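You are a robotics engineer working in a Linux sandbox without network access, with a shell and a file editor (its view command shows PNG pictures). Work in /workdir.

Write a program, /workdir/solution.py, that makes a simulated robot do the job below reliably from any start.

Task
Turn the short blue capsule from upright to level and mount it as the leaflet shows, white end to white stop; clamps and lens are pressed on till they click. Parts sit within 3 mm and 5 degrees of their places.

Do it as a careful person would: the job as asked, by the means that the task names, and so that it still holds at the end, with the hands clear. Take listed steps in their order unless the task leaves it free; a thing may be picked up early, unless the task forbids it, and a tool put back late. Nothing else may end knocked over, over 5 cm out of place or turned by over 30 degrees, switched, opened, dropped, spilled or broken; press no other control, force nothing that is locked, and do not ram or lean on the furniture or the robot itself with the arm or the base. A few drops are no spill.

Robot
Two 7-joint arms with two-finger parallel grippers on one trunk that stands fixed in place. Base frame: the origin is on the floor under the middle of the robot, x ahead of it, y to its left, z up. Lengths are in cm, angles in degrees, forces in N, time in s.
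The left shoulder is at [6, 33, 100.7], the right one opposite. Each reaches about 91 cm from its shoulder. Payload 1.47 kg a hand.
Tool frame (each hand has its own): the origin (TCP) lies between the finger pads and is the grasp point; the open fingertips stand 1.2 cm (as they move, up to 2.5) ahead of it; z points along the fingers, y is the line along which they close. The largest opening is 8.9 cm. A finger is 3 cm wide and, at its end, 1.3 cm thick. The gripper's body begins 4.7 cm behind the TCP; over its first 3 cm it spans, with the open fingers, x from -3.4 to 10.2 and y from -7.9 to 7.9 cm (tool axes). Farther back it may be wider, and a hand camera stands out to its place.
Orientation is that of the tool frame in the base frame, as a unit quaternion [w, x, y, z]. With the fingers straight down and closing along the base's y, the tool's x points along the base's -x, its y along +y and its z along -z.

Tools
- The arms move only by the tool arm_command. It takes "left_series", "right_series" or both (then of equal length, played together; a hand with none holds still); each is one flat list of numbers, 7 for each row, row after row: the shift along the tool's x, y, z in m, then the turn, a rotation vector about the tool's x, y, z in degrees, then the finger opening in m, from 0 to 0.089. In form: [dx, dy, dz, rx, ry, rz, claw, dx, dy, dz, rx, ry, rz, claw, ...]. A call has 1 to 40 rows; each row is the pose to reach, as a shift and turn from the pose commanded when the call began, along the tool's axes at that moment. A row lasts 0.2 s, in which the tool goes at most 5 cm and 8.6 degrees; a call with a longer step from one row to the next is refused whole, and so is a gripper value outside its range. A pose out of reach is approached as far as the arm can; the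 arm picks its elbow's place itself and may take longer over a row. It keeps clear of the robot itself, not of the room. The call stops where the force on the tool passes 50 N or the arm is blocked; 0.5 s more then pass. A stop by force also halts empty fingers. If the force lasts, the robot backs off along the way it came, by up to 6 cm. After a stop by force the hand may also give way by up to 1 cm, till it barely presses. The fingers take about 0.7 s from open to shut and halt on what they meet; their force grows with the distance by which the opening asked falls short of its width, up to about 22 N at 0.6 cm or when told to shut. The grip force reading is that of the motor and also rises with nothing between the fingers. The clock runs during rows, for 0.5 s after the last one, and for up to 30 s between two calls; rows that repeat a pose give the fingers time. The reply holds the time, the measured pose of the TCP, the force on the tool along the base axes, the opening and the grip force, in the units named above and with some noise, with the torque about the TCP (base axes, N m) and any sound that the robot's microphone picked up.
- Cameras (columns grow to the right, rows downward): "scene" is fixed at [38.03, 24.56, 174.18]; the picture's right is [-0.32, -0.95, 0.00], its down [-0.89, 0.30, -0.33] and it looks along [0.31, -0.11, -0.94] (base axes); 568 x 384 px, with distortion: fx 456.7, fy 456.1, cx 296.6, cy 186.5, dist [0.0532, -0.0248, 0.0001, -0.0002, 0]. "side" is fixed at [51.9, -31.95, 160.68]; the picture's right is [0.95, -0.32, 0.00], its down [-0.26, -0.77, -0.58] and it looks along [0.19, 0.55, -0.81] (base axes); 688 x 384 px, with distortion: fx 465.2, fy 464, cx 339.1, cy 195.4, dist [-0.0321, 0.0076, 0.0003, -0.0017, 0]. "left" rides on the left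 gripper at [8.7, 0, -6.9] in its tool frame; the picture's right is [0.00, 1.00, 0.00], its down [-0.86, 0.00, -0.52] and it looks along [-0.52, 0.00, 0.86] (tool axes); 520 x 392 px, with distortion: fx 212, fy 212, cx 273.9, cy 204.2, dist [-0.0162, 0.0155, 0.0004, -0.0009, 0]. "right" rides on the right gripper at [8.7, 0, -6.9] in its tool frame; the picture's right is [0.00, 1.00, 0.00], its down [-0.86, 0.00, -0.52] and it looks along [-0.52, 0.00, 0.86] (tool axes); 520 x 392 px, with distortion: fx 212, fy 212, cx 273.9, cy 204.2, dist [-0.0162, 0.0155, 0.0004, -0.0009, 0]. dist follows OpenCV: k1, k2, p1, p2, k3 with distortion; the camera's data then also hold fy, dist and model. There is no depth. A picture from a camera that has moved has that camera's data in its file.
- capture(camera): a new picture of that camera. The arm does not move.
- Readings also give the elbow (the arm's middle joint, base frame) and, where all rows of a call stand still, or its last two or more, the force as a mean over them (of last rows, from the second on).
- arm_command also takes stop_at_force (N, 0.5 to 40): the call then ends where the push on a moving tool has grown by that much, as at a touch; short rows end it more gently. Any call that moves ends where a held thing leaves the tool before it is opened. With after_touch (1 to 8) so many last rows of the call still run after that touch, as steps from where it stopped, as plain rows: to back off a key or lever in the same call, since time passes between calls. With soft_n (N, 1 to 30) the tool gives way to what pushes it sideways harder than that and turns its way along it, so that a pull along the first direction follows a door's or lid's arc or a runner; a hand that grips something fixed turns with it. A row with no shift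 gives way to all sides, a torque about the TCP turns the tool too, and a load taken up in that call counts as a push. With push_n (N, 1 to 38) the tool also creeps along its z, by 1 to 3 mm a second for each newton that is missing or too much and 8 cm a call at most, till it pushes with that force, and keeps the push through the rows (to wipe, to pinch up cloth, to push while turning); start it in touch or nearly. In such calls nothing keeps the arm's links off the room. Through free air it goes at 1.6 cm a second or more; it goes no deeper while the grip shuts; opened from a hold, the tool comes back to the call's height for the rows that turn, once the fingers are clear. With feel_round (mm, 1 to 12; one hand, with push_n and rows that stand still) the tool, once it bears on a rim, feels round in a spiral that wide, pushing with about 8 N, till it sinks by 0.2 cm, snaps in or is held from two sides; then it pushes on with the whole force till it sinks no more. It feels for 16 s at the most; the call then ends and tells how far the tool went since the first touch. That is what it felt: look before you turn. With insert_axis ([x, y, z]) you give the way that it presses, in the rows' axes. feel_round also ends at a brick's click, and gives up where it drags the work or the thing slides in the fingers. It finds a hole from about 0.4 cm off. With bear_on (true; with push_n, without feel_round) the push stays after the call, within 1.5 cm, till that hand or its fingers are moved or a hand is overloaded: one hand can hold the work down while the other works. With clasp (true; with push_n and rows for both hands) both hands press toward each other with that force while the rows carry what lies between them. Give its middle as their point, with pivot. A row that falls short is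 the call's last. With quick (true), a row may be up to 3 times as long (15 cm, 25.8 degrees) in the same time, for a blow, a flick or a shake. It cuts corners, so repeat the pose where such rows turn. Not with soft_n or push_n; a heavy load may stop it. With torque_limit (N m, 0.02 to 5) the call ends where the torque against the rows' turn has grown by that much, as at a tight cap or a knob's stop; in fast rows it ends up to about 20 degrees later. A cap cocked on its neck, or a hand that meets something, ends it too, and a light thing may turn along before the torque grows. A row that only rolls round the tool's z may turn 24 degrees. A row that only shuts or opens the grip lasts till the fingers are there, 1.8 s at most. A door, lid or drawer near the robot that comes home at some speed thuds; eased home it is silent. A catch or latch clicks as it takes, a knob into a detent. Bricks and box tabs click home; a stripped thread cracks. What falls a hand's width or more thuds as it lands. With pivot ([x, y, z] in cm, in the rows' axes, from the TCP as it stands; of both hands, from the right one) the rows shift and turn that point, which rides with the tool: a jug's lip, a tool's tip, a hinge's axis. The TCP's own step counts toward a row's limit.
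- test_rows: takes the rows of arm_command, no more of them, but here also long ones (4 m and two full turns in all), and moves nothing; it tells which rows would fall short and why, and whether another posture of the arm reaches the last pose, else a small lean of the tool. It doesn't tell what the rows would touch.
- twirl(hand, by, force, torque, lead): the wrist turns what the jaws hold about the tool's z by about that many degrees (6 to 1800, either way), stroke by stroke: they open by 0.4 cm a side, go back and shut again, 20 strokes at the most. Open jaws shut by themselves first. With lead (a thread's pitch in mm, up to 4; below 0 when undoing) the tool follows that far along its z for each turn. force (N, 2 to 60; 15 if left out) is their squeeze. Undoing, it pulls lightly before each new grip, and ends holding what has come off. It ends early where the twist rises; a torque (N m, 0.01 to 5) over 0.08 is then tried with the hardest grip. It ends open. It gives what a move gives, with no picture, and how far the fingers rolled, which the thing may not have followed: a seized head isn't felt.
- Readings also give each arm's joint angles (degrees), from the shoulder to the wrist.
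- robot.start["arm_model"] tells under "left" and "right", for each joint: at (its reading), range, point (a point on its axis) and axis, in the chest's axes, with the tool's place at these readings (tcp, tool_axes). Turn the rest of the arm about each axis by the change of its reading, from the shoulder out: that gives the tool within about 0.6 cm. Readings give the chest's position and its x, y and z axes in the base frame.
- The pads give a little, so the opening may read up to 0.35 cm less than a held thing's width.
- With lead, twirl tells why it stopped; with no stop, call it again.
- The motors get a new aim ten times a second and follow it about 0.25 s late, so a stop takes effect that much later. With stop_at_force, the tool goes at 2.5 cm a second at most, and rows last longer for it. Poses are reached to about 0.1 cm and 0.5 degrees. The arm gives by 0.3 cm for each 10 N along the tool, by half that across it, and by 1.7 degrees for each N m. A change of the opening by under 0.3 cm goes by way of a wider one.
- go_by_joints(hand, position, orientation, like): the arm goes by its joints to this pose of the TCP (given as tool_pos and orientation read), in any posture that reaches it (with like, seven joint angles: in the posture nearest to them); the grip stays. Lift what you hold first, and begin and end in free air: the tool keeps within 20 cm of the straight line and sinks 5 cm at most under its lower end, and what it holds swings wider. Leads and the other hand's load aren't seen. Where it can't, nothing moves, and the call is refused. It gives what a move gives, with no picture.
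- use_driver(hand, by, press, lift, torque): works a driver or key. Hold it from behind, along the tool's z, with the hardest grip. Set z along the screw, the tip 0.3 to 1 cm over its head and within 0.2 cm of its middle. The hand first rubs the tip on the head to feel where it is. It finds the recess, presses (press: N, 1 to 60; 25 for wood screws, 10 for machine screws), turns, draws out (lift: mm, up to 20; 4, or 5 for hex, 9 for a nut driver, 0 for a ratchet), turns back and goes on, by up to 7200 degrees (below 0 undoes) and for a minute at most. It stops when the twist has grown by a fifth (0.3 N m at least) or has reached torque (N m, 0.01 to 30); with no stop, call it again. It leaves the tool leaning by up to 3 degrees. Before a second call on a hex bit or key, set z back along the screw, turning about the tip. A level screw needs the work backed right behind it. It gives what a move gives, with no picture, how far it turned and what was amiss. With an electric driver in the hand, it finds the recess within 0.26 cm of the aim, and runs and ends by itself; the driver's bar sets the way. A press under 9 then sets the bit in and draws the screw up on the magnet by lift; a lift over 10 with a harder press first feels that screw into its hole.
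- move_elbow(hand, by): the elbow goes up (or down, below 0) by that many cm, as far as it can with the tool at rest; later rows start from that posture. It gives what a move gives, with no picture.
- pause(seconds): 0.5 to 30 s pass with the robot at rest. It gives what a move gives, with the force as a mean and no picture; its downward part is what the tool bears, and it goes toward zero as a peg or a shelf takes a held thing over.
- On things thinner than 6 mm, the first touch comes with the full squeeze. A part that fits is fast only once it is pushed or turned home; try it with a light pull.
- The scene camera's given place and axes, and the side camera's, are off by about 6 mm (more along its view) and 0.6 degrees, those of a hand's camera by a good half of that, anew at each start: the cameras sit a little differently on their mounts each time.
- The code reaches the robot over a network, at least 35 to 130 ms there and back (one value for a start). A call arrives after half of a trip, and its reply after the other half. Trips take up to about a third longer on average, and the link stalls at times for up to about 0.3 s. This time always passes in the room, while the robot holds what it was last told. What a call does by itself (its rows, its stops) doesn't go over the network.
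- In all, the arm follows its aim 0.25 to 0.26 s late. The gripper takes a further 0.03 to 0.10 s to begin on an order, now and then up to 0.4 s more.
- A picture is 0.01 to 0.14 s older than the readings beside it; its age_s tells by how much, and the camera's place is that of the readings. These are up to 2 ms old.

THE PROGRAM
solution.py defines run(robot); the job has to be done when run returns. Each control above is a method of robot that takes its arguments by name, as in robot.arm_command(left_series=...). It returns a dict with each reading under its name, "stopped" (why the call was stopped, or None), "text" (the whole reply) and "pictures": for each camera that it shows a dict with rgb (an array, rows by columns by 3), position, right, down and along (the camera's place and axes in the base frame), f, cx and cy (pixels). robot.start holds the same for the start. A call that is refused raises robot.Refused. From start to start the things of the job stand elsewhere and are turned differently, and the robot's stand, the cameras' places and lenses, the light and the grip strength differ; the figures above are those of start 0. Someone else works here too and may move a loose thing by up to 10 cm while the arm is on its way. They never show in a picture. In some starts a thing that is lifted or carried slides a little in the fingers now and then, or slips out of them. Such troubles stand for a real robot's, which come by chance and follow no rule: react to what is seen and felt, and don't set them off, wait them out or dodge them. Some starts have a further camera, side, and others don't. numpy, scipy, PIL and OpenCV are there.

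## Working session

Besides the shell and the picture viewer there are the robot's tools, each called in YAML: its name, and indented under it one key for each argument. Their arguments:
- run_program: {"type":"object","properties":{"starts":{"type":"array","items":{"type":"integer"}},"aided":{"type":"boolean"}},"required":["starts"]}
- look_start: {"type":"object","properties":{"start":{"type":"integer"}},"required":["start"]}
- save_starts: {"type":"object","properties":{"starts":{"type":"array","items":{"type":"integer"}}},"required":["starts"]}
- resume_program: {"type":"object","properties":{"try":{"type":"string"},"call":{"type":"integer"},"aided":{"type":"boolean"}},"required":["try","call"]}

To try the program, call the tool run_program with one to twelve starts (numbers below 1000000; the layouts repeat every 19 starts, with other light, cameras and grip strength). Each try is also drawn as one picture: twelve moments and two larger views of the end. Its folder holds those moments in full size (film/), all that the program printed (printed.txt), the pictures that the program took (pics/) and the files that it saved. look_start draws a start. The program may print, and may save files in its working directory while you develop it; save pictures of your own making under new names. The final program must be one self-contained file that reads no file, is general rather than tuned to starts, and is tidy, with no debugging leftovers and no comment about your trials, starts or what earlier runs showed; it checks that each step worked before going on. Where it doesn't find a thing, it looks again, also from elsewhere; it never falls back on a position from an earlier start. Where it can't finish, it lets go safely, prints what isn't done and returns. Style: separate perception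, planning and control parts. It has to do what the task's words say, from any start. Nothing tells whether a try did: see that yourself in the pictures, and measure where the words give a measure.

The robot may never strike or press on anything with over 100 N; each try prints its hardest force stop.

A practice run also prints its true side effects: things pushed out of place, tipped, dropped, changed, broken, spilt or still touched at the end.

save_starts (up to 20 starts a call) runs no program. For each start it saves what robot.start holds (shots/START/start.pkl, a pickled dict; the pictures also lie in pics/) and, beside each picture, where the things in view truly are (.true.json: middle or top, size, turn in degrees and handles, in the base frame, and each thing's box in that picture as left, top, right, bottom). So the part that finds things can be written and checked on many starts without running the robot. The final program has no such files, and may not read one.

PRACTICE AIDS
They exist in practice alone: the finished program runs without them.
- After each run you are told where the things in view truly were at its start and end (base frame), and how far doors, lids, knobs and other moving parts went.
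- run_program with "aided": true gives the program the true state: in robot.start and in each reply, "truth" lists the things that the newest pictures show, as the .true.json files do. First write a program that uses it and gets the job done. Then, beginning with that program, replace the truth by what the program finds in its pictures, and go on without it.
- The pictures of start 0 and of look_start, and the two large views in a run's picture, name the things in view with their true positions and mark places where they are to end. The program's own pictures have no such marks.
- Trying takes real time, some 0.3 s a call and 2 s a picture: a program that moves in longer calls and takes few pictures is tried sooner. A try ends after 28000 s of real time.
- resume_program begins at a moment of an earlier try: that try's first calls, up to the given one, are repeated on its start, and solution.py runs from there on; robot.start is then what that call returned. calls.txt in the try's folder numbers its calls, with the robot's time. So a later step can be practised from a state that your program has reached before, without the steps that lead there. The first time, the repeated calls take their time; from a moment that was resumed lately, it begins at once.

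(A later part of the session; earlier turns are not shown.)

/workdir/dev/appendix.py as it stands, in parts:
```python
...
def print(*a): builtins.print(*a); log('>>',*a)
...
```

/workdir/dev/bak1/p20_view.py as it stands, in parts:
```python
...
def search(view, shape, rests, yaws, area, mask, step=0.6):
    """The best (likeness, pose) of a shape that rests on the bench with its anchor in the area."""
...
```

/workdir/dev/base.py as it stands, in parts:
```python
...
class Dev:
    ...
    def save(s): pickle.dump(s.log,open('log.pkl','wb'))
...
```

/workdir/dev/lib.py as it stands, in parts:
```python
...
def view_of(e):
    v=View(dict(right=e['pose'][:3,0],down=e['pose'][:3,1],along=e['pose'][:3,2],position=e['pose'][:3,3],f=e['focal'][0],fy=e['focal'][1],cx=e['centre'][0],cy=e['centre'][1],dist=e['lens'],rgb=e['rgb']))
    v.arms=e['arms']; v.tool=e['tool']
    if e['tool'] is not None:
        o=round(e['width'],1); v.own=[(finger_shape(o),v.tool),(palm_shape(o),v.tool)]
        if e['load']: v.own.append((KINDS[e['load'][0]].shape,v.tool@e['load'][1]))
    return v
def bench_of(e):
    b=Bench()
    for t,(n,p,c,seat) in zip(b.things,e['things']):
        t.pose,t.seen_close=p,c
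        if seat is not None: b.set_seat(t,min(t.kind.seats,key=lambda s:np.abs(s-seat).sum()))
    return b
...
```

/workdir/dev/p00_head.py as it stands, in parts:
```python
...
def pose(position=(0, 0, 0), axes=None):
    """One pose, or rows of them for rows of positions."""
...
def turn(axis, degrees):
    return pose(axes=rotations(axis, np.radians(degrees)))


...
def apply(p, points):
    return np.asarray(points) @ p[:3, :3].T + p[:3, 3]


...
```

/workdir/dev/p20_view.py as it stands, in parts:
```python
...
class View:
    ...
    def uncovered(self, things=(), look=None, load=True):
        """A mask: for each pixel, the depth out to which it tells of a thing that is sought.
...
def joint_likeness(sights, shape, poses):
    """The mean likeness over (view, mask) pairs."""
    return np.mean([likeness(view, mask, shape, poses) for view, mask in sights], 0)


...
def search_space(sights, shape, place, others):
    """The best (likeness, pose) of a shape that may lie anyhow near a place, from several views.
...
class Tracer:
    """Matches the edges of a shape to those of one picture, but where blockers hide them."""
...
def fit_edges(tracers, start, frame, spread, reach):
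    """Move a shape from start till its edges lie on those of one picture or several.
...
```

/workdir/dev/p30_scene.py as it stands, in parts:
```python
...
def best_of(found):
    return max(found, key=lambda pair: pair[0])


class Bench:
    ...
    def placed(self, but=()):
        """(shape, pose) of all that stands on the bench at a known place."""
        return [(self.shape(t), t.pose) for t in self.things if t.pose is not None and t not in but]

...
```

View /workdir/runs/037_start317/film.png

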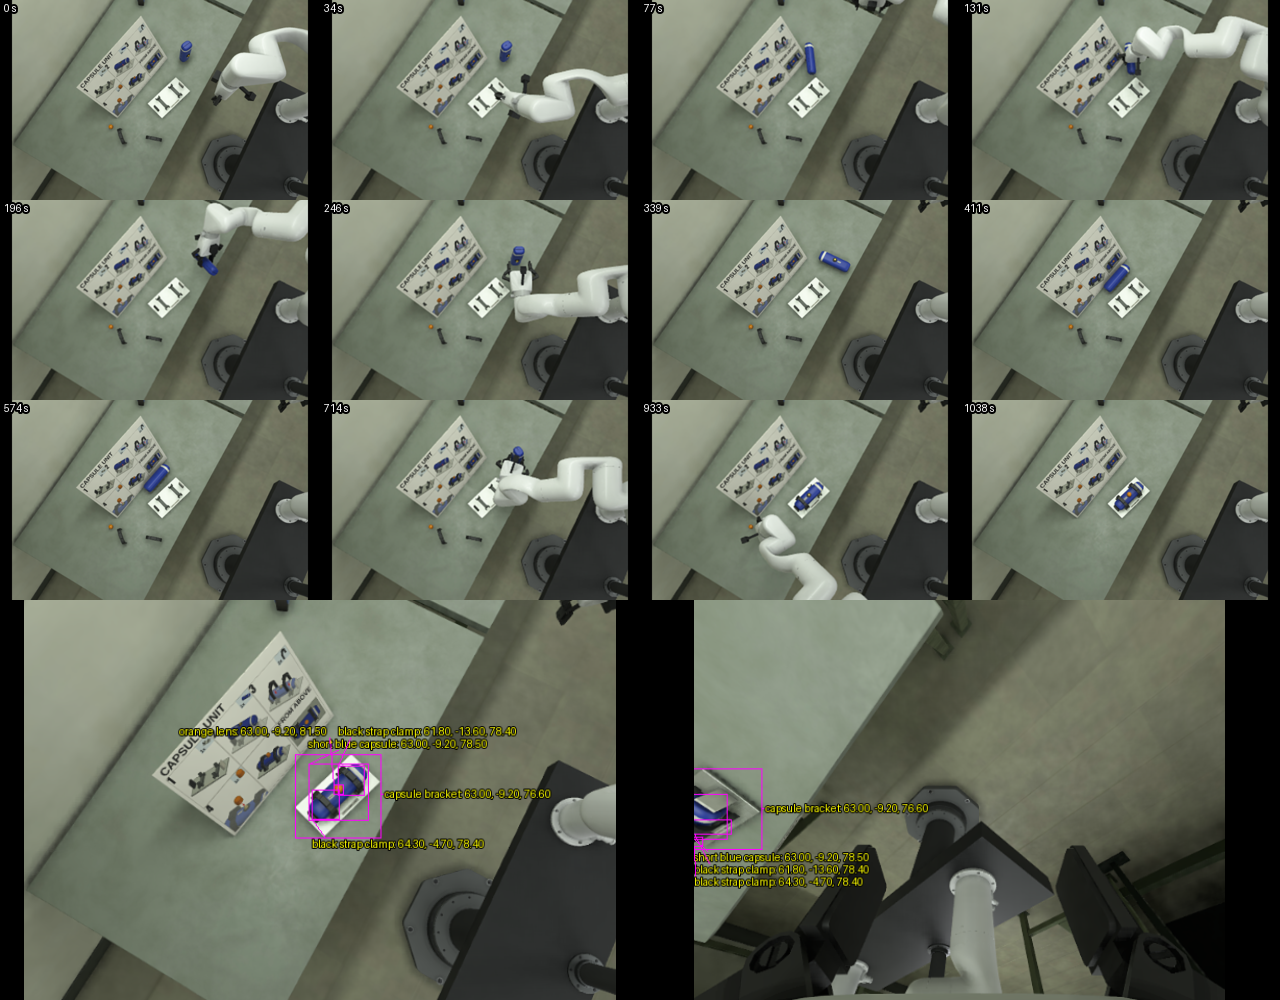

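```bash
cd /workdir/runs/037_start317; sed -n 26,58p log.txt | cut -c1-260; ls pics | head -30; sed -n 1,30p calls.txt | cut -c1-160
```

```text
== inspect
   #12 t=34.3 r goj  at [ 52.74  -6.7  102.12] e[-0.01 -0.01 -0.07] F[ 0.4 -0.2  0.2] w8.9 q[ 36   2   0 111 -24  57 128]  
   #13 t=35.6 r goj  at [ 57.28 -19.47  99.9 ] e[-0.01  0.06  0.09] F[-1.  -0.8  0.1] w8.9 q[ 24  -1 -10 118   0  47 129]  
   #14 t=37.1 r goj  at [ 59.52 -35.95  99.72] e[-0.05  0.03  0.13] F[ 0.6 -0.2 -0.1] w8.9 q[ -8  -3   1 124  25  38 130]  
   #15 t=38.3 r rows3  at [ 59.54 -35.97  99.68] e[-0.03  0.01  0.09] F[-0.06  0.11  0.2 ] w8.9   
  look 3 right 0.9s [ 0.17  0.39  0.69  0.23 -0.1  -0.16]
    search capsule 1.11 [ 66.65 -32.53  82.48]  1.7s
    refine capsule [ 66.29 -32.71  82.48] d [ 0.   -0.29  0.28 -0.  ] 0.95 
ROUTE capsule right g30 c=1.2 q=[  -6   10   11  125 -116   27  -49] at [ 66.29 -32.71  82.48] up[1. 0. 0.] -> right g30 c=0.1 q=[ 16  24   0 106  41  40 -87] at [63.09 -9.23 78.08] up[0. 0. 1.] SEAT 2.4s
== take
   #17 t=45.9 r goj  at [ 58.94 -37.67  98.24] e[ 0.04 -0.   -0.16] F[ 0.6  0.1 -0.9] w8.9 q[ -6  -4   3 127 -17  33  66]  
   #18 t=48.0 r goj  at [ 60.2  -35.96  99.37] e[ 0.03 -0.09 -0.11] F[ 0.2 -0.2  0.8] w8.9 q[ -3  -4   5 130 -59  29   2]  
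   #19 t=50.0 r goj  at [ 60.67 -30.4   99.8 ] e[ 0.02 -0.04 -0.03] F[ 0.6 -0.3  0.4] w8.9 q[  -1   -5    8  134 -100   25  -62]  
   #20 t=50.9 r rows1  at [ 60.67 -30.4   99.8 ] e[ 0.02 -0.04 -0.03] F[-0.53 -0.02 -0.16] w8.9   
   #21 t=52.0 r rows3  at [ 60.67 -30.4   99.81] e[ 0.01 -0.04 -0.02] F[-0.14 -0.3   0.15] w8.9   
  look 4 right 0.9s 
    refine capsule [ 66.35 -32.57  82.48] d [ 0.    0.15 -0.01 -0.  ] 0.97 
   #23 t=56.5 r rows12 {'stop_at_force': 6} at [ 60.71 -30.15  95.1 ] e[-0.01  0.07 -0.12] F[ 0.2 -0.8  0.1] w8.9   
  look 5 right 1.0s 
    refine capsule [ 66.4  -32.59  82.48] d [ 0.    0.   -0.06 -0.  ] 0.00 
    search capsule 0.35 [ 66.2  -28.13  82.48]  1.1s
    search capsule 0.36 [ 65.65 -28.26  82.48]  1.5s
>> Trouble: the capsule is no longer where it was.
   #25 t=62.1 r rows5  at [ 60.69 -30.2   99.97] e[-0.03  0.02  0.1 ] F[ 0.4 -0.1 -0.4] w8.9   
== track_down
== overview
   #26 t=64.5 r goj  at [ 55.97 -53.06 105.77] e[0.08 0.05 0.02] F[-0.2 -1.2  0.4] w8.9 q[-15  -9   4 127 -67  43 -42]  
   #27 t=65.9 r goj  at [ 42.48 -63.35 106.14] e[0.07 0.19 0.03] F[-0.5 -0.3  0.5] w8.9 q[-26 -12  -1 121 -34  62 -20]  
   #28 t=68.1 r goj  at [ 34.6  -61.44 107.4 ] e[0.15 0.07 0.  ] F[0.  0.5 0. ] w8.9 q[-42 -15  -3 114  -1  80   1]  
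  look 6 scene 0.0s 
  look 7 side 0.0s 
    search capsule 0.87 [ 73.01 -28.01  76.67]  3.4s
    search capsule 0.75 [ 73.78 -28.47  76.77]  2.3s
000_left.json
000_left.png
000_right.json
000_right.png
000_scene.json
000_scene.png
000_side.json
000_side.png
007_scene.json
007_scene.png
008_side.json
008_side.png
013_right.json
013_right.png
019_right.json
019_right.png
027_right.json
027_right.png
029_right.json
029_right.png
036_scene.json
036_scene.png
037_side.json
037_side.png
042_right.json
042_right.png
046_right.json
046_right.png
051_right.json
051_right.png
1 1.9 s go_by_joints
2 3.7 s go_by_joints
3 5.4 s go_by_joints
4 7.6 s go_by_joints
5 9.7 s go_by_joints
6 9.8 s capture
7 9.9 s capture
8 23.1 s go_by_joints
9 25.3 s go_by_joints
10 27.2 s arm_command
11 27.3 s capture
12 34.3 s go_by_joints
13 35.6 s go_by_joints
14 37.1 s go_by_joints
15 38.3 s arm_command
16 38.4 s capture
17 45.9 s go_by_joints
18 48.0 s go_by_joints
19 50.0 s go_by_joints
20 50.9 s arm_command
21 52.0 s arm_command
22 52.1 s capture
23 56.5 s arm_command
24 56.6 s capture
25 62.1 s arm_command
26 64.5 s go_by_joints
27 65.9 s go_by_joints
28 68.1 s go_by_joints
29 68.2 s capture
30 68.3 s capture
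```

```bash
cd /workdir/runs/037_start317/pics; python -c "
from PIL import Image
ims=[Image.open(f).convert('RGB') for f in ('027_right.png','029_right.png','036_scene.png','037_side.png')]
W=Image.new('RGB',(1260,790))
for k,i in enumerate(ims): W.paste(i,((k%2)*570,(k//2)*395))
W.save('/workdir/m1.png')"; cat ../../../dev/p30_scene.py | sed -n 79,330p
```

```text
class Bench:
    """What is known of the things on the bench, kept up to date from pictures."""

    def __init__(self):
        self.leaflet, self.bracket = Thing(LEAFLET), Thing(BRACKET)
        self.parts = [Thing(CAPSULE), Thing(CLAMP), Thing(CLAMP), Thing(LENS)]
        self.things = [self.leaflet, self.bracket, *self.parts]
        self.assembly = BRACKET.shape

    def loose(self, kind=None):
        return [p for p in self.parts if p.seat is None and kind in (None, p.kind)]

    def free_seats(self, kind):
        return [seat for seat in kind.seats if not any(p.seat is seat for p in self.parts)]

    def seats_for(self, part):
        """The free seats of a part's kind; or just the one that it has dropped into."""
        seats = self.free_seats(part.kind)
        poses = [self.bracket.pose @ seat for seat in seats]
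        return [seat for seat, p in zip(seats, poses) if near(part.nearest(p), p, 1, 10)] or seats

    def shape(self, thing):
        return self.assembly if thing is self.bracket else thing.kind.shape

    def placed(self, but=()):
        """(shape, pose) of all that stands on the bench at a known place."""
        return [(self.shape(t), t.pose) for t in self.things if t.pose is not None and t not in but]

    def set_seat(self, part, seat):
        """Count a part as mounted; from then on it is found as a piece of the bracket."""
        part.seat = seat
        part.forget()
        solids = BRACKET.shape.solids + [solid.moved(p.seat) for p in self.parts
                                         if p.seat is not None for solid in p.kind.shape.solids]
        self.assembly = Shape(solids, BLUE, (-2, 0, 4)) if len(self.loose()) < 4 else BRACKET.shape

    # ---------- from afar ----------

    def spot(self, views, thing, rests):
        """The best (likeness, pose) of a thing anywhere on the bench, by its colours."""
        shape, others = self.shape(thing), self.placed(but=[thing])
        found = [search_bench(view, view.uncovered(others), shape, rests, WORK_AREA)
                 for view in views]
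        # Cameras disagree a little, so one of them can show a twin beside where another put it.
        twins = [apply(p, shape.centre) for other, p in others if other is shape]
        return best_of([(0.0, None)] + [
            (score, p) for score, p in found
            if score and all(np.linalg.norm(apply(p, shape.centre) - twin) > 4 for twin in twins)])

    def survey(self, views, things):
        """Look for things that stand as they were laid out."""
        if self.leaflet.pose is None:
            score, p = best_of(map(find_leaflet, views))
            self.leaflet.pose = p if score > 0.5 else None
        for thing in things:
            kind = thing.kind
            score, p = self.spot(views, thing, [turn("z", yaw) @ kind.stand for yaw in kind.yaws])
            thing.pose = p if score > 0.55 else None

    def sighting(self, views, part):
        """The rough pose of a part that may have fallen over, or None."""
        score, p = self.spot(views, part, part.kind.attitudes(15))
        return p if score > 0.65 else None

    def align(self, view):
        """Shift a fixed camera so that it shows the bracket where a hand's camera measured it."""
        offsets = grid(np.arange(-3, 3.1, 0.25), np.arange(-3, 3.1, 0.25), [0])
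        scores = likeness(view, view.uncovered(), self.assembly, pose(offsets) @ self.bracket.pose)
        if scores.max() > 0.55:
            view.pose = pose(-offsets[scores.argmax()]) @ view.pose

    # ---------- from close by ----------

    def refine(self, view, thing, start, play):
        """Fit a thing's edges in a close picture, from a pose that is off by about play."""
        shape, others = self.shape(thing), self.placed(but=[thing, self.leaflet])
        middle = apply(start, shape.centre)
        reach = np.clip(2 + 1.5 * play * view.focal[0] / np.linalg.norm(middle - view.eye), 3, 12)
        is_round = thing.kind is LENS and abs(start[2, 2]) > 0.9
        spread = (play, play, 0.1, 0.3, 0.3, 0.01 if is_round else 8 * play)
        p, support = fit_edges([Tracer(view, shape, view.own + others)], start, pose(middle),
                               spread, reach)
        x, y, _, _, _, yaw = to_twist(about(-middle, p @ inverse(start)))
        return about(middle, shift(x, y) @ turn("z", yaw)) @ start, support

    def white_end_first(self, sights, thing, p):
        """Pose p or the same end for end, as the white mark tells; None if that is in doubt."""
        if not thing.kind.white_end:
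            return p
        contrast = sum(white_contrast(*sight, self.shape(thing), p) for sight in sights)
        if abs(contrast) < 0.7:
            if not thing.seen_close:
                return None
            contrast = p[:3, 0] @ thing.pose[:3, 0]
        return p if contrast > 0 else p @ turn("z", 180)

    def measure(self, view, thing, radius=13.0):
        """Find a thing in a close picture, resting as it did, within radius of where it was.

        Tells whether it was found.
        """
        shape = self.shape(thing)
        rest = pose(-thing.middle * (1, 1, 0) - (0, 0, BENCH)) @ thing.pose
        mask = view.uncovered(self.placed(but=[thing, self.leaflet]))
        # The lens is nearly a ball: only a close fit of its outline tells how it lies.
        rests, enough = ([rest], 0.78) if thing.kind is LENS else (thing.kind.turns(rest, 10), 0.45)
        score, p = 0.0, None
        if thing.seen_close:
            rate = functools.partial(likeness, view, mask, shape)
            score, p = polish(rate, shape, thing.pose[None], (0.4, 0.4, 0, 0, 0, 3))
        for reach in (4.0, radius):
            if score < 0.75:
                area = round_about(thing.middle, reach + np.hypot(*(apply(rest, shape.anchor)[:2])))
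                score, p = best_of([(score, p), search_bench(view, mask, shape, rests, area)])
        if score < 0.55:
            return False
        p, support = self.refine(view, thing, p, 0.4)
        return support > enough and self.accept([(view, mask)], thing, p)

    def accept(self, sights, thing, p):
        """Take p as a thing's pose if it is clear which end is which; tells whether it is."""
        p = self.white_end_first(sights, thing, p)
        if p is not None:
            thing.pose, thing.seen_close = p, True
        return p is not None

    def locate(self, view, thing, radius=13.0):
        """Measure a thing anew, where it was or else nearby; tells whether it was found."""
        if thing.seen_close:
            p, support = self.refine(view, thing, thing.pose, 0.3)
            if support > 0.4:
                return self.accept([(view, view.uncovered())], thing, p)
        return self.measure(view, thing, radius)

    def measure_neighbours(self, view, thing):
        """Measure the other loose parts that a close picture shows near a thing."""
        for other in self.loose():
            if other is thing or other.pose is None or gap(other.pose, thing.pose)[0] >= 18:
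                continue
            if view.inside(view.pixels(apply(other.pose, other.kind.shape.corners)), 15).all():
                self.measure(view, other, 4.0)

    def examine(self, views, part, place):
        """Find a part that lies anyhow near a place, from several sides; tells if it did."""
        shape, others = part.kind.shape, self.placed(but=[part])
        sights = [(view, view.uncovered(others, shape.look)) for view in views]
        tracers = [Tracer(view, shape, view.own + others) for view in views]

        def fit(start):
            frame = pose(apply(start, shape.centre))
            p, support = fit_edges(tracers, start, frame, [0.3] * 3 + [4] * 3, 5)
            score = joint_likeness(sights, shape, p[None])[0]
            return (score + support) * (score > 0.55 and support > 0.4), p

        score, p = search_space(sights, shape, place, others)
        starts = [self.bracket.pose @ seat for seat in self.free_seats(part.kind)]
        if score > 0.5 and part.kind is LENS:
            starts.append(lens_attitude(tracers, fit(p)[1]))
        elif score > 0.5:
            starts += [p, fit(p)[1] @ turn("x", 180)] if part.kind is CAPSULE else [p]
        merit, p = best_of(map(fit, starts))
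        if merit < 1.1 or not self.accept(sights, part, self.settled(part.kind, p)):
            return False
        for twin in self.loose(part.kind):
            if twin is not part and twin.pose is not None and not twin.seen_close:
                if np.linalg.norm(twin.middle - part.middle) < 3.5:     # this was that one
                    twin.forget()
        return True

    def settled(self, kind, p):
        """A measured pose, put right by what is known of how the part can rest there."""
        if kind is LENS:
            p = Thing(kind, p).nearest(turn("y", -90))
        points, middle = apply(p, kind.shape.skin), apply(p, kind.shape.centre)
        on_plate = (np.abs(apply(inverse(self.bracket.pose), points)[:, :2]) < PLATE[:2]).all(1)
        floor = BENCH + PLATE[2] * (on_plate.mean() > 0.5)
        rests = kind.rests + kind.falls
        if kind is CAPSULE and p[2, 2] < 0.9:       # it can come to rest at nearly any roll
            rests = [kind.stand, kind.shape.resting(turn("x", np.degrees(np.arctan2(*p[2, 1:3]))))]
        p, rest = max(itertools.product([p @ s for s in kind.symmetries], rests),
                      key=lambda pair: pair[0][2, :3] @ pair[1][2, :3])
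        righting = Rotation.align_vectors([(0, 0, 1)], [p[:3, :3] @ rest[2, :3]])[0]
        height, tilt = points[:, 2].min() - floor, np.degrees(righting.magnitude())
        if height < 0.4 and tilt < 6 or height < 1 and not on_plate.any() and tilt < 45:
            p = about(middle, pose(axes=righting.as_matrix())) @ p
            return shift(z=floor + rest[2, 3] - p[2, 3]) @ p
        return shift(z=max(BENCH - points[:, 2].min(), 0)) @ p

    def shows_seated(self, view, part, seat):
        """Whether a close picture shows a part in a seat, and the right way round."""
        shape, p = part.kind.shape, self.bracket.pose @ seat
        tracer = Tracer(view, shape, view.own + self.placed(but=[part, self.leaflet]))
        found, support = fit_edges([tracer], p, p, (0.2, 0.2, 0.2, 2, 2, 2), 4)
        if part.kind.white_end and white_contrast(view, view.uncovered(), shape, p) < -0.4:
            return False
        return support > 0.4 and near(found, p, 0.7, 8)
```

View /workdir/m1.png

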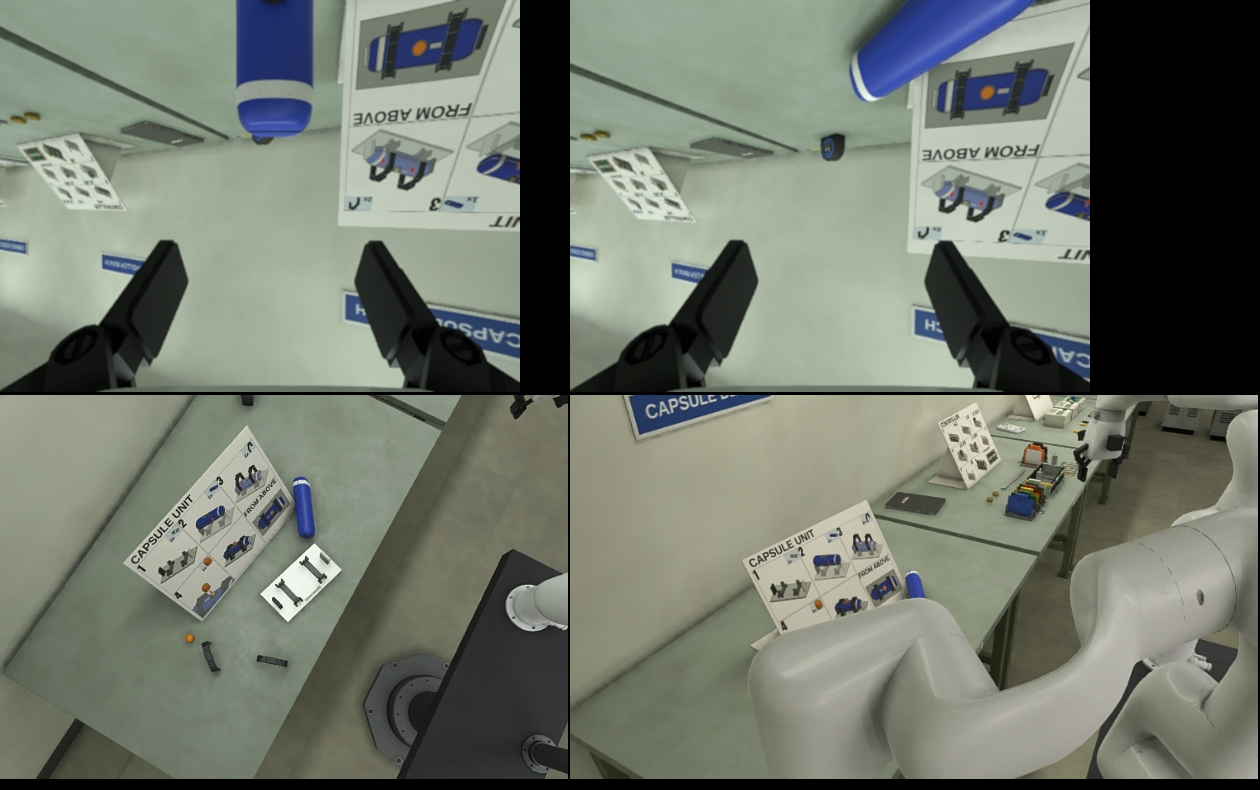

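```bash
cd /workdir/runs/037_start317; sed -n 316,346p log.txt | grep -v "#" | cut -c1-200; echo ....; sed -n 355,470p log.txt | grep -v "^   #" | cut -c1-200
```

```text
== examine
  look 53 right 0.0s 
  look 54 right 0.0s 
  look 55 right 0.0s 
    refine bracket [62.88 -9.13 74.  ] d [-0.02 -0.08  0.   -0.04] 0.85 
    SPACE capsule 0.93 [ 73.46 -15.07  76.74]  6.9s
    FREEFIT 0.49 
    FREEFIT 0.49 
    FREEFIT 0.45 
    SETTLED capsule [ 73.55 -15.08  76.95] [-0.   -0.35 -0.94] 
ROUTE capsule right gPLUCK w5.5 gc1.8 c=0.0 q=[ 20  39   0  81 -15  43 129] at [ 73.55 -15.08  76.95] up[-0.  -0.4 -0.9] -> None DOWN 12.8s
== take
  look 56 right 0.0s 
    refine capsule [ 73.66 -14.94  76.95] d [-0.16 -0.08  0.03  0.54] 0.23 
    refine capsule [ 73.5  -14.91  76.95] d [-0.03  0.07 -0.03 -0.27] 0.17 
>> Trouble: the capsule is no longer where it was.
....
== examine
  look 59 right 0.0s 
  look 60 right 0.0s 
  look 61 right 0.0s 
    refine bracket [63.08 -9.21 74.  ] d [ 0.02  0.22  0.   -0.05] 0.90 
    SPACE capsule 0.97 [ 73.32 -14.92  76.72]  8.5s
    FREEFIT 0.54 
    FREEFIT 0.54 
    FREEFIT 0.59 
    SETTLED capsule [ 73.36 -14.98  76.82] [ 0.   -0.92  0.4 ] 
ROUTE capsule right g87 c=1.5 q=[ 8 33  2 92 22 38 91] at [ 73.36 -14.98  76.82] up[ 0.  -0.9  0.4] -> right g87 c=1.1 q=[-49  17  30 147 -46 -51   8] at [ 60.03 -33.35  82.48] up[1. 0. 0.] DOWN 3.1s
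== take
  look 62 right 0.0s 
    refine capsule [ 73.28 -15.23  76.82] d [ 0.26 -0.02 -0.04 -0.14] 0.42 
  look 63 right 0.0s 
    refine capsule [ 73.29 -15.47  76.82] d [0.24 0.02 0.05 0.01] 0.39 
    refine capsule [ 73.29 -15.51  76.82] d [ 0.43 -0.13 -0.31  0.55] 0.39 
>> Trouble: the capsule is no longer where it was.
== track_down
== overview
  look 64 scene 0.0s 
  look 65 side 0.0s 
    search capsule 1.00 [ 73.72 -15.25  76.67]  1.1s
    search capsule 0.00 None  0.4s
== examine
  look 66 right 0.0s 
  look 67 right 0.0s 
  look 68 right 0.0s 
    refine bracket [63.07 -9.28 74.  ] d [ 0.07  0.01  0.   -0.15] 0.88 
    SPACE capsule 0.98 [ 73.45 -15.07  76.67]  9.2s
    FREEFIT 0.54 
    FREEFIT 0.54 
    FREEFIT 0.59 
    SETTLED capsule [ 73.38 -15.1   76.82] [-0.   -0.92  0.39] 
ROUTE capsule right g85 c=1.5 q=[ 14  38   0  81  -7  50 118] at [ 73.38 -15.1   76.82] up[-0.  -0.9  0.4] -> right g85 c=0.3 q=[ -32   37    5  100   74  101 -138] at [ 60.23 -33.    82.48] up[1. 0. 
== take
  look 69 right 0.0s 
    refine capsule [ 73.4  -15.11  76.82] d [0.   0.01 0.02 0.11] 0.44 
  look 70 right 0.0s 
    refine capsule [ 73.24 -15.33  76.82] d [ 0.24 -0.05 -0.11 -0.06] 0.40 
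    refine capsule [ 73.23 -15.34  76.82] d [-0.26 -0.05 -0.11 -0.05] 0.41 
>> Trouble: the capsule is no longer where it was.
== track_down
== overview
  look 71 scene 0.0s 
  look 72 side 0.0s 
    search capsule 1.00 [ 73.72 -15.25  76.67]  1.2s
    search capsule 0.00 None  0.4s
== examine
  look 73 right 0.0s 
  look 74 right 0.0s 
  look 75 right 0.0s 
    refine bracket [62.97 -9.2  74.  ] d [-0.05 -0.12  0.    0.09] 0.87 
    SPACE capsule 0.98 [ 73.49 -15.05  76.68]  8.8s
    FREEFIT 0.75 
    FREEFIT 0.75 
    FREEFIT 0.85 
    SETTLED capsule [ 73.58 -15.06  76.71] [-0.    0.68 -0.74] 
ROUTE capsule right g165 c=2.1 q=[ 15  35  -1  87 -10  42 122] at [ 73.58 -15.06  76.71] up[-0.   0.7 -0.7] -> right g165 c=1.0 q=[ 61  28 -35 121 -82  76 144] at [ 60.03 -32.65  82.48] up[1. 0. 0.] D
== take
  look 76 right 0.0s 
    refine capsule [ 73.39 -15.06  76.71] d [ 0.03  0.14  0.13 -0.12] 0.95 
  look 77 right 0.0s 
    refine capsule [ 73.49 -15.07  76.71] d [-0.01 -0.07 -0.07  0.02] 0.93 
  look 78 right 0.0s 
    refine capsule [ 73.55 -15.04  76.71] d [-0.04 -0.04 -0.04  0.12] 0.89 
```

```bash
cd /workdir/dev; cat sh.py; cat lib.py; cat p15_parts.py
```

```text
exec(open('/workdir/dev/lib.py').read())
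a=[x for x in sys.argv[2:] if x.isdigit()]
show(sys.argv[1],list(map(int,a)),sc=2 if 'x2' in sys.argv else 1,ov='raw' not in sys.argv,cols=2 if len(a)==4 or 'x2' in sys.argv else 3)
import glob,pickle,json,sys,time
for f in sorted(glob.glob('/workdir/dev/p[0-9][0-9]_*.py')): exec(compile(open(f).read(),f,'exec'))
sys.path.insert(0,'/workdir/dev'); from mont import mont
np.set_printoptions(precision=2,suppress=True,linewidth=170)
def truth_of(s):
    th={}
    for f in glob.glob(f'/workdir/shots/{s}/pics/*.true.json'):
        for t in json.load(open(f))['things']: th[(t['name'],tuple(t['centre']))]=t
    return list(th.values())
def true_pose(t):
    c=t['centre']; n=t['name']
    if 'blue' in n:
        if t['tilt']>45: return shift(c[0],c[1],74)@turn('z',t['yaw']+180)@CAPSULE.stand
        return shift(*c)@turn('z',t['yaw'])@shift(z=-0.4)
    h={'bracket':2.6,'clamp':3.55,'lens':1.1,'leaflet':13.3}[n.split()[-1]]
    X=shift(c[0],c[1],c[2]-h)@turn('z',t['yaw'])
    return X@shift(0,-9.65)@LEAFLET.stand if n=='leaflet' else X
def overlay(v,items,sc=1,gam=0.7):
    im=(255*np.clip(v.rgb[...,::-1]/230,0,1)**gam).astype('uint8')
    im=cv2.resize(im,None,fx=sc,fy=sc,interpolation=cv2.INTER_CUBIC)
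    for sh,p in items:
        if p is None: continue
        i,o=sh.edges_from(apply(inverse(p),v.eye)); u=v.pixels(apply(p,sh.points[i])); u=u[v.inside(u)]
        for a in (u+0.5)*sc-0.5: cv2.circle(im,(int(a[0]*16),int(a[1]*16)),6,(0,0,255),-1,cv2.LINE_AA,4)
    return im
def calibrate(v,w,starts=True):
    tool=v.pose@inverse(CAMERA); w=round(w,1); res=[]
    for o in (grid((-.5,0,.5),(-.4,0,.4),[0]) if starts else [np.zeros(3)]):
        res.append(fit_edges(v,finger_shape(w),v.pose@pose(o)@inverse(CAMERA),v.pose,[.4]*3+[.3]*3,10,[(palm_shape(w),tool)],outline_only=True))
    p,sup=max(res,key=lambda r:r[1])
    return inverse(v.pose)@tool@inverse(p)@v.pose,sup

KINDS={k.name:k for k in (LEAFLET,BRACKET,CAPSULE,CLAMP,LENS)}
def load_log(n):
    n=str(n).split('_'); return pickle.load(open(glob.glob(f'/workdir/runs/{int(n[0]):03d}_'+('*' if len(n)==1 else 'start'+n[1])+'/log.pkl')[0],'rb'))
def view_of(e):
    v=View(dict(right=e['pose'][:3,0],down=e['pose'][:3,1],along=e['pose'][:3,2],position=e['pose'][:3,3],f=e['focal'][0],fy=e['focal'][1],cx=e['centre'][0],cy=e['centre'][1],dist=e['lens'],rgb=e['rgb']))
    v.arms=e['arms']; v.tool=e['tool']
    if e['tool'] is not None:
        o=round(e['width'],1); v.own=[(finger_shape(o),v.tool),(palm_shape(o),v.tool)]
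        if e['load']: v.own.append((KINDS[e['load'][0]].shape,v.tool@e['load'][1]))
    return v
def bench_of(e):
    b=Bench()
    for t,(n,p,c,seat) in zip(b.things,e['things']):
        t.pose,t.seen_close=p,c
        if seat is not None: b.set_seat(t,min(t.kind.seats,key=lambda s:np.abs(s-seat).sum()))
    return b
def show(n,idx,out='/workdir/m1.png',sc=1,cols=3,ov=True):
    L=load_log(n); ims=[]
    for i in idx:
        e=L[i]; v=view_of(e); b=bench_of(L[min(i+1,len(L)-1)])
        im=overlay(v,(b.placed()+v.own[2:]) if ov else [],sc); cv2.putText(im,f'{n}:{i}',(4,16),0,0.5,(0,255,255),1); ims.append(im)
    h=max(i.shape[0] for i in ims); w=max(i.shape[1] for i in ims)
    ims=[cv2.copyMakeBorder(i,0,h-i.shape[0],0,w-i.shape[1],0) for i in ims]; cols=min(cols,len(ims))
    ims+=[ims[0]*0]*(-len(ims)%cols)
    cv2.imwrite(out,np.vstack([np.hstack(ims[k:k+cols]) for k in range(0,len(ims),cols)]))
# ======================================================================
# Models: the things of the job and the hand
# ======================================================================

BOTH = (1, -1)
DOWN = turn("y", 180)       # fingers straight down, closing along y
PLATE = (10.44, 5.45, 0.8)  # of the bracket: half its length, half its width, its thickness
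CAMERA = pose((8.72, 0, -6.88)) @ turn("y", -31.16) @ turn("z", 90)     # in the tool frame


def bracket_solids():
    """Origin under the middle of the plate; x points to the white stop."""
    length, width, top = PLATE
    stop = prism(1, (-1.6, 1.6), [(8.6, top), (9.4, top), (9.4, 5.2), (8.88, 5.2), (8.6, 4.77)])
    cheek = prism(0, (3.8, 5.4), [(2.84, top), (3.44, top), (3.44, 4.08), (3.22, 4.4),
                                  (3.06, 4.4), (2.84, 4.08)])
    lug = prism(1, (3.0, 4.2), [(0.85, top), (1.23, top), (1.23, 2.45), (1.1, 2.45), (0.85, 2.15)])
    solids = [Solid(stop), Solid(stop * (-1, 1, 1), DARK),
              Solid(grid((-length, length), (-width, width), (top - 0.03, top)))]
    solids += mirrored(grid((3.8, 5.4), (-2.84, 2.84), (top, 1.85)), DARK, BOTH)
    solids += mirrored(cheek, DARK, BOTH, BOTH)
    for side in BOTH:
        solids += mirrored(lug * (side, 1, 1) + (4.6, 0, 0), DARK, BOTH, BOTH)
    return solids


def capsule_solids():
    """Origin in the middle of the body; x points to the white end, z along the stud."""
    angles = np.arange(32) * np.pi / 16
    circle = np.c_[np.cos(angles), np.sin(angles)]
    section = np.sign(circle) * np.abs(circle) ** 0.75 * (2.77, 2.22)
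    rings = [(5.9, 1, 1), (6.9, 0.98, 0.97), (7.3, 0.955, 0.915), (7.9, 0.86, 0.81),
             (8.3, 0.73, 0.7), (8.48, 0.48, 0.36)]     # x, and how much y and z shrink there

    def piece(rings, look):
        return Solid([(x, *(p * scale)) for x, *scale in rings for p in section], look, True)

    return [piece(rings[:2], PLAIN), piece(rings[1:], BLUE),
            piece([(-x, *scale) for x, *scale in rings] + rings[:1], BLUE),
            Solid(lathe([(1.18, 2.1), (1.18, 2.34)]), DARK),
            Solid(lathe([(0.53, 2.34), (0.53, 2.89), (0.35, 3.02)], 16), ORANGE, smooth=True)]


def clamp_solids():
    """Origin between the feet; y runs from leg to leg, z up to the grip block."""
    thick = (-0.8, 0.8)
    shoulder = prism(0, thick, [(3.52, 3.7), (3.92, 3.7), (3.92, 4.87), (3.43, 5.7),
                                (2.62, 5.98), (2.1, 5.98), (2.1, 5.46)])
    return (mirrored(grid((-0.78, 0.78), (-1.39, 1.39), (5.98, 7.08)), DARK)
            + mirrored(grid(thick, (-2.1, 2.1), (5.46, 5.98)), DARK)
            + mirrored(grid(thick, (3.52, 3.92), (0, 3.7)), DARK, ys=BOTH)
            + mirrored(shoulder, DARK, ys=BOTH))


def lens_solids():
    """Origin in the middle of the open end; z points to the dome."""
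    profile = [(1.1, 0), (1.1, 1.42), (1.0, 1.8), (0.7, 2.08), (0.35, 2.2)]
    return [Solid(lathe(profile, 32), ORANGE, smooth=True)]


def leaflet_solids():
    """Origin in the middle of the lower edge; z runs up the sheet, y through it to the back."""
    return [Solid(grid((-21, 21), (0, 0.3), (0, 30.5)))]


def fingertip(opening):
    """How far the fingertips stand ahead of the TCP; they swing on links 5.5 cm long."""
    return np.sqrt(5.5 ** 2 - (opening / 2 - 0.9) ** 2) - 3.0


@functools.lru_cache(maxsize=None)
def finger_shape(opening):
    """The two fingers in the tool frame, as the hand's camera sees them."""
    y, z = opening / 2, fingertip(opening) + 0.07
    pad = prism(1, (y, y + 0.2), [(side * x, z - back) for side in BOTH
                                  for x, back in ((1.46, 3.9), (1.46, 0.25), (1.3, 0.09))])
    plate = grid((-1.42, 1.42), (y + 0.2, y + 0.84), (z - 3.9, z))
    rib = grid((-0.77, 0.77), (y + 0.84, y + 1.42), (z - 4.6, z - 1.08))
    return Shape([s for corners in (pad, plate, rib) for s in mirrored(corners, DARK, ys=BOTH)])


@functools.lru_cache(maxsize=None)
def palm_shape(opening):
    """The links and the body behind the fingers, as far as they hide things from the camera."""
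    y, z = opening / 2, fingertip(opening)
    links = prism(0, (-1.7, 1.7), [(y, z - 3.4), (y + 1.5, z - 3.1), (y + 3.8, z - 6.4),
                                   (y + 3.8, -8), (max(y - 1.2, 0.1), -8)])
    body = Solid(grid((-3.6, 3.6), (-6, 6), (-9, -4.7)), DARK)
    return Shape(mirrored(links, DARK, ys=BOTH) + [body], grain=5)


@functools.lru_cache(maxsize=None)
def hand_balls(opening):
    """The hand as balls (x, y, z, radius) in the tool frame: the fingers, and all the rest."""
    y, z = opening / 2, fingertip(opening)
    fingers = grid((-1.2, -0.4, 0.4, 1.2), (y + 0.3, y + 0.6), z - 0.3 - 0.8 * np.arange(5), [0.4])
    ribs = grid((-0.4, 0.4), [y + 1.0], z - 1.5 - 0.9 * np.arange(3), [0.55])
    links = [(0, y + 1.3, z - 5.2, 1.9), (0, y + 2.0, z - 7.2, 2.1), (0, 2.6, -8.7, 4.1),
             (0, 2.6, -12, 4.3), (-4, 1, -10, 2.8)]
    camera = [(9.2, 0, -7.8, 2.8), (6, 0, -10, 2)]
    wrist = [(0, 0, -z, 5.3) for z in (16, 20, 24, 27)]
    fingers = np.r_[fingers, ribs]
    return (np.r_[fingers, fingers * (1, -1, 1, 1)],
            np.r_[links, np.multiply(links, (1, -1, 1, 1)), camera, wrist])


@dataclass(eq=False)
class Grasp:
    tool: np.ndarray    # the tool's pose in the frame of the part
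    width: float        # of the part between the pads
    opening: float      # on the way in and out
    cost: float


@dataclass(eq=False)
class Kind:
    """What is known about one kind of thing."""
    name: str
    shape: Shape
    stand: np.ndarray                               # how it rests on the bench as laid out
    yaws: range                                     # the turns of that to look for
    rests: list = field(default_factory=list)       # how it is set down for a new grasp
    falls: list = field(default_factory=list)       # how else it can come to lie
    symmetries: list = field(default_factory=lambda: [np.eye(4)])
    grasps: list = field(default_factory=list)      # to mount it with
    rescues: list = field(default_factory=list)     # to pick it up with after a fall
    pinches: list = field(default_factory=list)     # (point, direction, width) of opposite faces
    seats: list = field(default_factory=list)       # in the frame of the bracket
    hover: float = 0.0                              # it is free of its seat from this height on
    entry: float = 0.0                              # and in its guides below this one
    touch: float = 4.0                              # the force to feel for the seat with
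    clicks: bool = False
    white_end: bool = False                         # its first solid marks one end

    def turns(self, rest, step):
        """A rest, turned about the vertical in steps till it looks the same again."""
        period = 360 // len(self.symmetries) if abs(rest[2, 2]) > 0.9 else 360
        return [turn("z", yaw) @ rest for yaw in range(0, period, step)]

    def attitudes(self, step):
        """All the ways that it can lie on the bench, turned in steps."""
        return [turned for rest in self.rests + self.falls for turned in self.turns(rest, step)]


def capsule_grasps():
    for lean, x, flip in itertools.product(range(-40, 61, 10), (0, 0.8, -0.8), (180, 0)):
        camera_low = lean if flip else -lean
        if camera_low <= 10:
            depth = 0.5 + min(abs(lean), 30) / 55
            tool = shift(x) @ turn("y", lean) @ DOWN @ turn("z", flip) @ shift(z=-depth)
            cost = (lean / 40) ** 2 + abs(x) / 2 + max(camera_low, 0) / 20
            yield Grasp(tool, 5.6, WIDE_OPEN, cost)


def clamp_grasps():
    """Deep across both legs, where it can slide a little and stay held; or by the block."""
    for lean in (0, 10, -10, 20, -20, 30, -30, 45):
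        depth = (1.3 - 1.5 * np.sin(np.radians(abs(lean)))) / np.cos(np.radians(lean))
        tool = shift(z=3.6) @ turn("y", lean) @ DOWN @ shift(z=depth - fingertip(7.8))
        yield Grasp(tool, 7.8, WIDE_OPEN, (lean / 25) ** 2 + (lean < -10))
    for lean in (0, 10, -10, 20, -20):
        height = 6.1 + 0.8 * np.tan(np.radians(abs(lean)))
        tool = shift(z=height) @ turn("y", lean) @ DOWN @ shift(z=-fingertip(2.8))
        yield Grasp(tool, 2.8, 5.2, 8 + (lean / 20) ** 2)


def lens_grasps():
    for lean in (0, 10, -10, 20, -20, 30, 40):
        aside = lean / 45
        height = 0.35 + (1.5 - abs(aside)) * np.sin(np.radians(abs(lean)))
        tool = shift(z=height) @ turn("y", lean) @ DOWN @ shift(aside, 0, -fingertip(2.2))
        yield Grasp(tool, 2.2, 4.6, (lean / 25) ** 2 + (lean < -10))


def capsule_rescues():
    """Across the body however it is rolled, and beside the stud where that is in the way."""
    body = capsule_solids()[0].corners
    for roll, lean, flip in itertools.product(range(0, 360, 20), (-25, 0, 20, 35, 50), (0, 180)):
        width = np.ptp(apply(turn("x", -roll), body)[:, 1])
        x = 3.0 if abs(np.sin(np.radians(roll))) > 0.75 else 0.0
        tool = shift(x) @ turn("x", roll) @ turn("y", lean) @ DOWN @ turn("z", flip)
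        yield Grasp(tool @ shift(z=1.1 - fingertip(width)), width, WIDE_OPEN, 1 + (lean / 50) ** 2)


def lying_grasps(width, opening, floor, middle, beyond, leans):
    """Across y, for a part that lies on the plane x = -floor.

    Middle is the z to hold it at; fingers that come along z reach beyond that.
    """
    for lean, margin, flip in itertools.product(leans, (0.25, 0.6), (0, 180)):
        along = np.cos(np.radians(lean))
        tips = shift(margin - floor + 1.45 * abs(along), 0, middle - beyond * max(along, 0))
        tool = tips @ turn("y", lean) @ DOWN @ turn("z", flip) @ shift(z=-fingertip(width))
        yield Grasp(tool, width, opening, 4 * margin)


def clamp_rescues():
    """Across both legs or the block; or across the strap, at the block, a shoulder or a foot."""
    yield from lying_grasps(7.8, WIDE_OPEN, 0.8, 3.6, 1.6, (35, 45, 55, 90, 125, 135, 150))
    yield from lying_grasps(2.8, 5.2, 0.8, 7.6, 0, (90,))
    for y, z, leans in ((0, 6.3, (0, 45)), (3.2, 5.1, (0, 30, 55, 90)), (3.7, 1.2, (90, 135, 180))):
        for lean, flip in itertools.product(leans, (90, -90)):
            tool = shift(0, y, z) @ turn("x", -lean) @ DOWN @ turn("z", flip)
            yield Grasp(tool @ shift(z=1.0 - fingertip(1.6)), 1.6, 4.0, 1.5)


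@functools.lru_cache(maxsize=None)
def plucks(kind, down):
    """Narrow grasps from above for tight spots, the surest first; down is in the part's frame."""
    grasps = []
    for point, across, width in kind.pinches:
        slope, opening = np.dot(across, down), min(width + 1.2, WIDE_OPEN)
        ahead = unit(down - slope * np.array(across))
        frame = pose(point, np.c_[np.cross(across, ahead), across, ahead])
        fingers = np.r_[hand_balls(opening)[0], hand_balls(width)[0]][:, :3]
        for lean, aside, depth in grid(range(-60, 61, 20), (0, 0.9, -0.9), (0.9, 0.55, 0.15)):
            tool = frame @ turn("y", lean) @ shift(aside, 0, depth - fingertip(width))
            cost = (lean / 40) ** 2 + abs(aside) + 3 * abs(slope) + 0.5 / depth + 1 / width
            if abs(slope) < 0.6 and not kind.shape.contains(apply(tool, fingers)).any():
                grasps += [Grasp(tool @ flip, width, opening, cost) for flip in spins(180)]
    return sorted(grasps, key=lambda grasp: grasp.cost)


def spins(step):
    return [turn("z", angle) for angle in range(0, 360, step)]


def capsule_kind():
    shape = Shape(capsule_solids(), BLUE, (-4, 0, 0))
    upright, level = shape.resting(turn("y", -90)), shape.resting(np.eye(4))
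    pinches = [((x, 0, 0), across, np.ptp(shape.solids[0].corners @ across)) for x in (0, 3, -3)
               for across in rotations("x", np.radians(range(0, 180, 20)))[:, 1]]
    return Kind("capsule", shape, upright, range(0, 360, 12), rests=[level, upright],
                falls=[shape.resting(turn("x", roll)) for roll in (141, -141, 90, -90)],
                grasps=list(capsule_grasps()), rescues=list(capsule_rescues()), pinches=pinches,
                seats=[shift(z=4.08)], hover=4.0, entry=0.6, white_end=True)


def clamp_kind():
    shape = Shape(clamp_solids(), DARK, (0, 0, 6.4), 0.5)
    x, y, z = np.eye(3)
    pinches = [((0, 0, 0.7), y, 7.8), ((0, 0, 2.5), y, 7.8), ((0, 0, 4.2), y, 7.8),
               ((0, 0, 6.6), y, 2.8), ((0, 0, 6.27), z, 1.6), ((0, 0, 6.3), x, 1.6)]
    for side, height in grid(BOTH, (0.6, 2.2)):
        pinches += [((0, 3.72 * side, height), y, 0.4), ((0, 3.72 * side, 2 * height), x, 1.6)]
    return Kind("clamp", shape, np.eye(4), range(0, 180, 9), rests=[np.eye(4)],
                falls=[shape.resting(t) for t in (turn("y", -90), turn("x", 90), turn("x", 180))],
                symmetries=spins(180), grasps=list(clamp_grasps()), rescues=list(clamp_rescues()),
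                pinches=pinches, seats=[shift(4.6 * end, 0, 0.85) for end in BOTH],
                hover=4.3, entry=0.8, clicks=True)


def lens_kind():
    shape = Shape(lens_solids(), ORANGE, (0, 0, 1.1), 0.5)
    rescues = lying_grasps(2.2, 4.2, 1.1, 0.9, 0.6, (40, 50, 60, 90, 135))
    directions = [(0, 0, 1)] + [spin[1, :3] for spin in spins(30)[:6]]
    pinches = [((0, 0, 1), across, 2.2) for across in directions]
    return Kind("lens", shape, np.eye(4), range(1), rests=[np.eye(4)],
                falls=[shape.resting(turn("y", angle)) for angle in (-90, 180)],
                symmetries=spins(20), grasps=list(lens_grasps()), rescues=list(rescues),
                pinches=pinches, seats=[shift(z=6.42)],
                hover=1.4, entry=0.3, touch=2.0, clicks=True)


LEAFLET = Kind("leaflet", Shape(leaflet_solids(), None, grain=3), turn("x", -30),
               range(-132, -46, 3))
BRACKET = Kind("bracket", Shape(bracket_solids(), DARK, (4.6, 0, 1.8)), np.eye(4),
               range(0, 360, 8), white_end=True)
CAPSULE, CLAMP, LENS = capsule_kind(), clamp_kind(), lens_kind()


@dataclass(eq=False)
class Thing:
    kind: Kind
    pose: np.ndarray = None     # in the base frame; None while it is held or its place unknown
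    seen_close: bool = False    # whether a hand's camera gave that pose
    seat: np.ndarray = None     # where it sits on the bracket, once it does

    def forget(self):
        self.pose, self.seen_close = None, False

    @property
    def middle(self):
        return apply(self.pose, self.kind.shape.centre)

    @property
    def fallen(self):
        """Whether it lies otherwise than it is laid out or set down."""
        return not any(np.allclose(self.pose[2], (shift(z=BENCH) @ rest)[2], atol=0.05)
                       for rest in self.kind.rests)

    def nearest(self, p):
        """Of the poses in which the thing looks the same, the one that is turned most like p."""
        if self.kind is LENS:
            x, y = self.pose[:3, :2].T @ p[:3, 0]
            return self.pose @ turn("z", np.degrees(np.arctan2(y, x)))
        return min((self.pose @ s for s in self.kind.symmetries), key=lambda q: gap(q, p)[1])
```

```bash
cd /workdir/dev; export OMP_NUM_THREADS=1 OPENBLAS_NUM_THREADS=1; cat > troll.py <<'P'
exec(open('lib.py').read())
import re,os
part_no,parts=int(sys.argv[2]),int(sys.argv[3]); n=0
for d in sorted(sum([glob.glob(f'/workdir/runs/{r}*/') for r in sys.argv[1].split(',')],[])):
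    if not os.path.exists(d+'log.pkl'): continue
    lines=open(d+'log.txt').read().split('\n'); cases=[]; looks=None
    for l in lines:
        if l.startswith('== examine'): looks=[]
        elif l.startswith('  look') and looks is not None: looks.append(int(l.split()[1]))
        elif 'SPACE capsule' in l and looks:
            m=re.search(r'SPACE capsule (\S+) \[(.*?)\]',l)
            if m and float(m[1])>0.5: cases.append((looks,np.array(m[2].split(),float)))
            looks=None
    if not cases: continue
    L=pickle.load(open(d+'log.pkl','rb'))
    for looks,place in cases:
        n+=1
        if n%parts!=part_no: continue
        views=[view_of(L[i]) for i in looks]; b=bench_of(L[min(looks[-1]+1,len(L)-1)]); part=b.parts[0]
        shape,others=part.kind.shape,b.placed(but=[part])
        sights=[(v,v.uncovered(others,shape.look)) for v in views]; tracers=[Tracer(v,shape,v.own+others) for v in views]
        def fit(start):
            frame = pose(apply(start, shape.centre))
            p, support = fit_edges(tracers, start, frame, [0.3] * 3 + [4] * 3, 5)
            score = joint_likeness(sights, shape, p[None])[0]
            return (score + support) * (score > 0.55 and support > 0.4), p
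        s,p=search_space(sights,shape,place,others)
        t0=time.process_time()
        q=fit(p)[1]
        old=best_of(map(fit,[p,q@turn('x',180)]))
        allf=[fit(q@turn('x',r)) for r in range(0,360,20)]; new=best_of(allf+[old])
        roll=lambda p: np.degrees(np.arctan2(*p[2,1:3]))
        tr=[t['tilt'] for t in (L[looks[-1]]['truth'] or []) if 'blue' in t['name']]
        print(d.split('/')[-2],looks,'old %.2f roll %.0f'%(old[0],roll(old[1])),'new %.2f roll %.0f'%(new[0],roll(new[1])),'x.z %.2f'%new[1][2,0],'true',tr,'%.1fs'%(time.process_time()-t0),' '.join('%.1f'%a for a,_ in allf),flush=True)
P
(timeout 560 python troll.py 02,03 0 2 > o1.txt 2>&1 &) ; timeout 560 python troll.py 02,03 1 2 > o2.txt 2>&1; sleep 5; cat o1.txt o2.txt | sort | cut -c1-220
```

```text
          ~~~~^^^^^^^^^^^^^
          ~~~~^^^^^^^^^^^^^
    lines=open(d+'log.txt').read().split('\n'); cases=[]; looks=None
    lines=open(d+'log.txt').read().split('\n'); cases=[]; looks=None
  File "/workdir/dev/troll.py", line 6, in <module>
  File "/workdir/dev/troll.py", line 6, in <module>
FileNotFoundError: [Errno 2] No such file or directory: '/workdir/runs/023_start0/log.txt'
FileNotFoundError: [Errno 2] No such file or directory: '/workdir/runs/023_start0/log.txt'
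Traceback (most recent call last):
Traceback (most recent call last):
```

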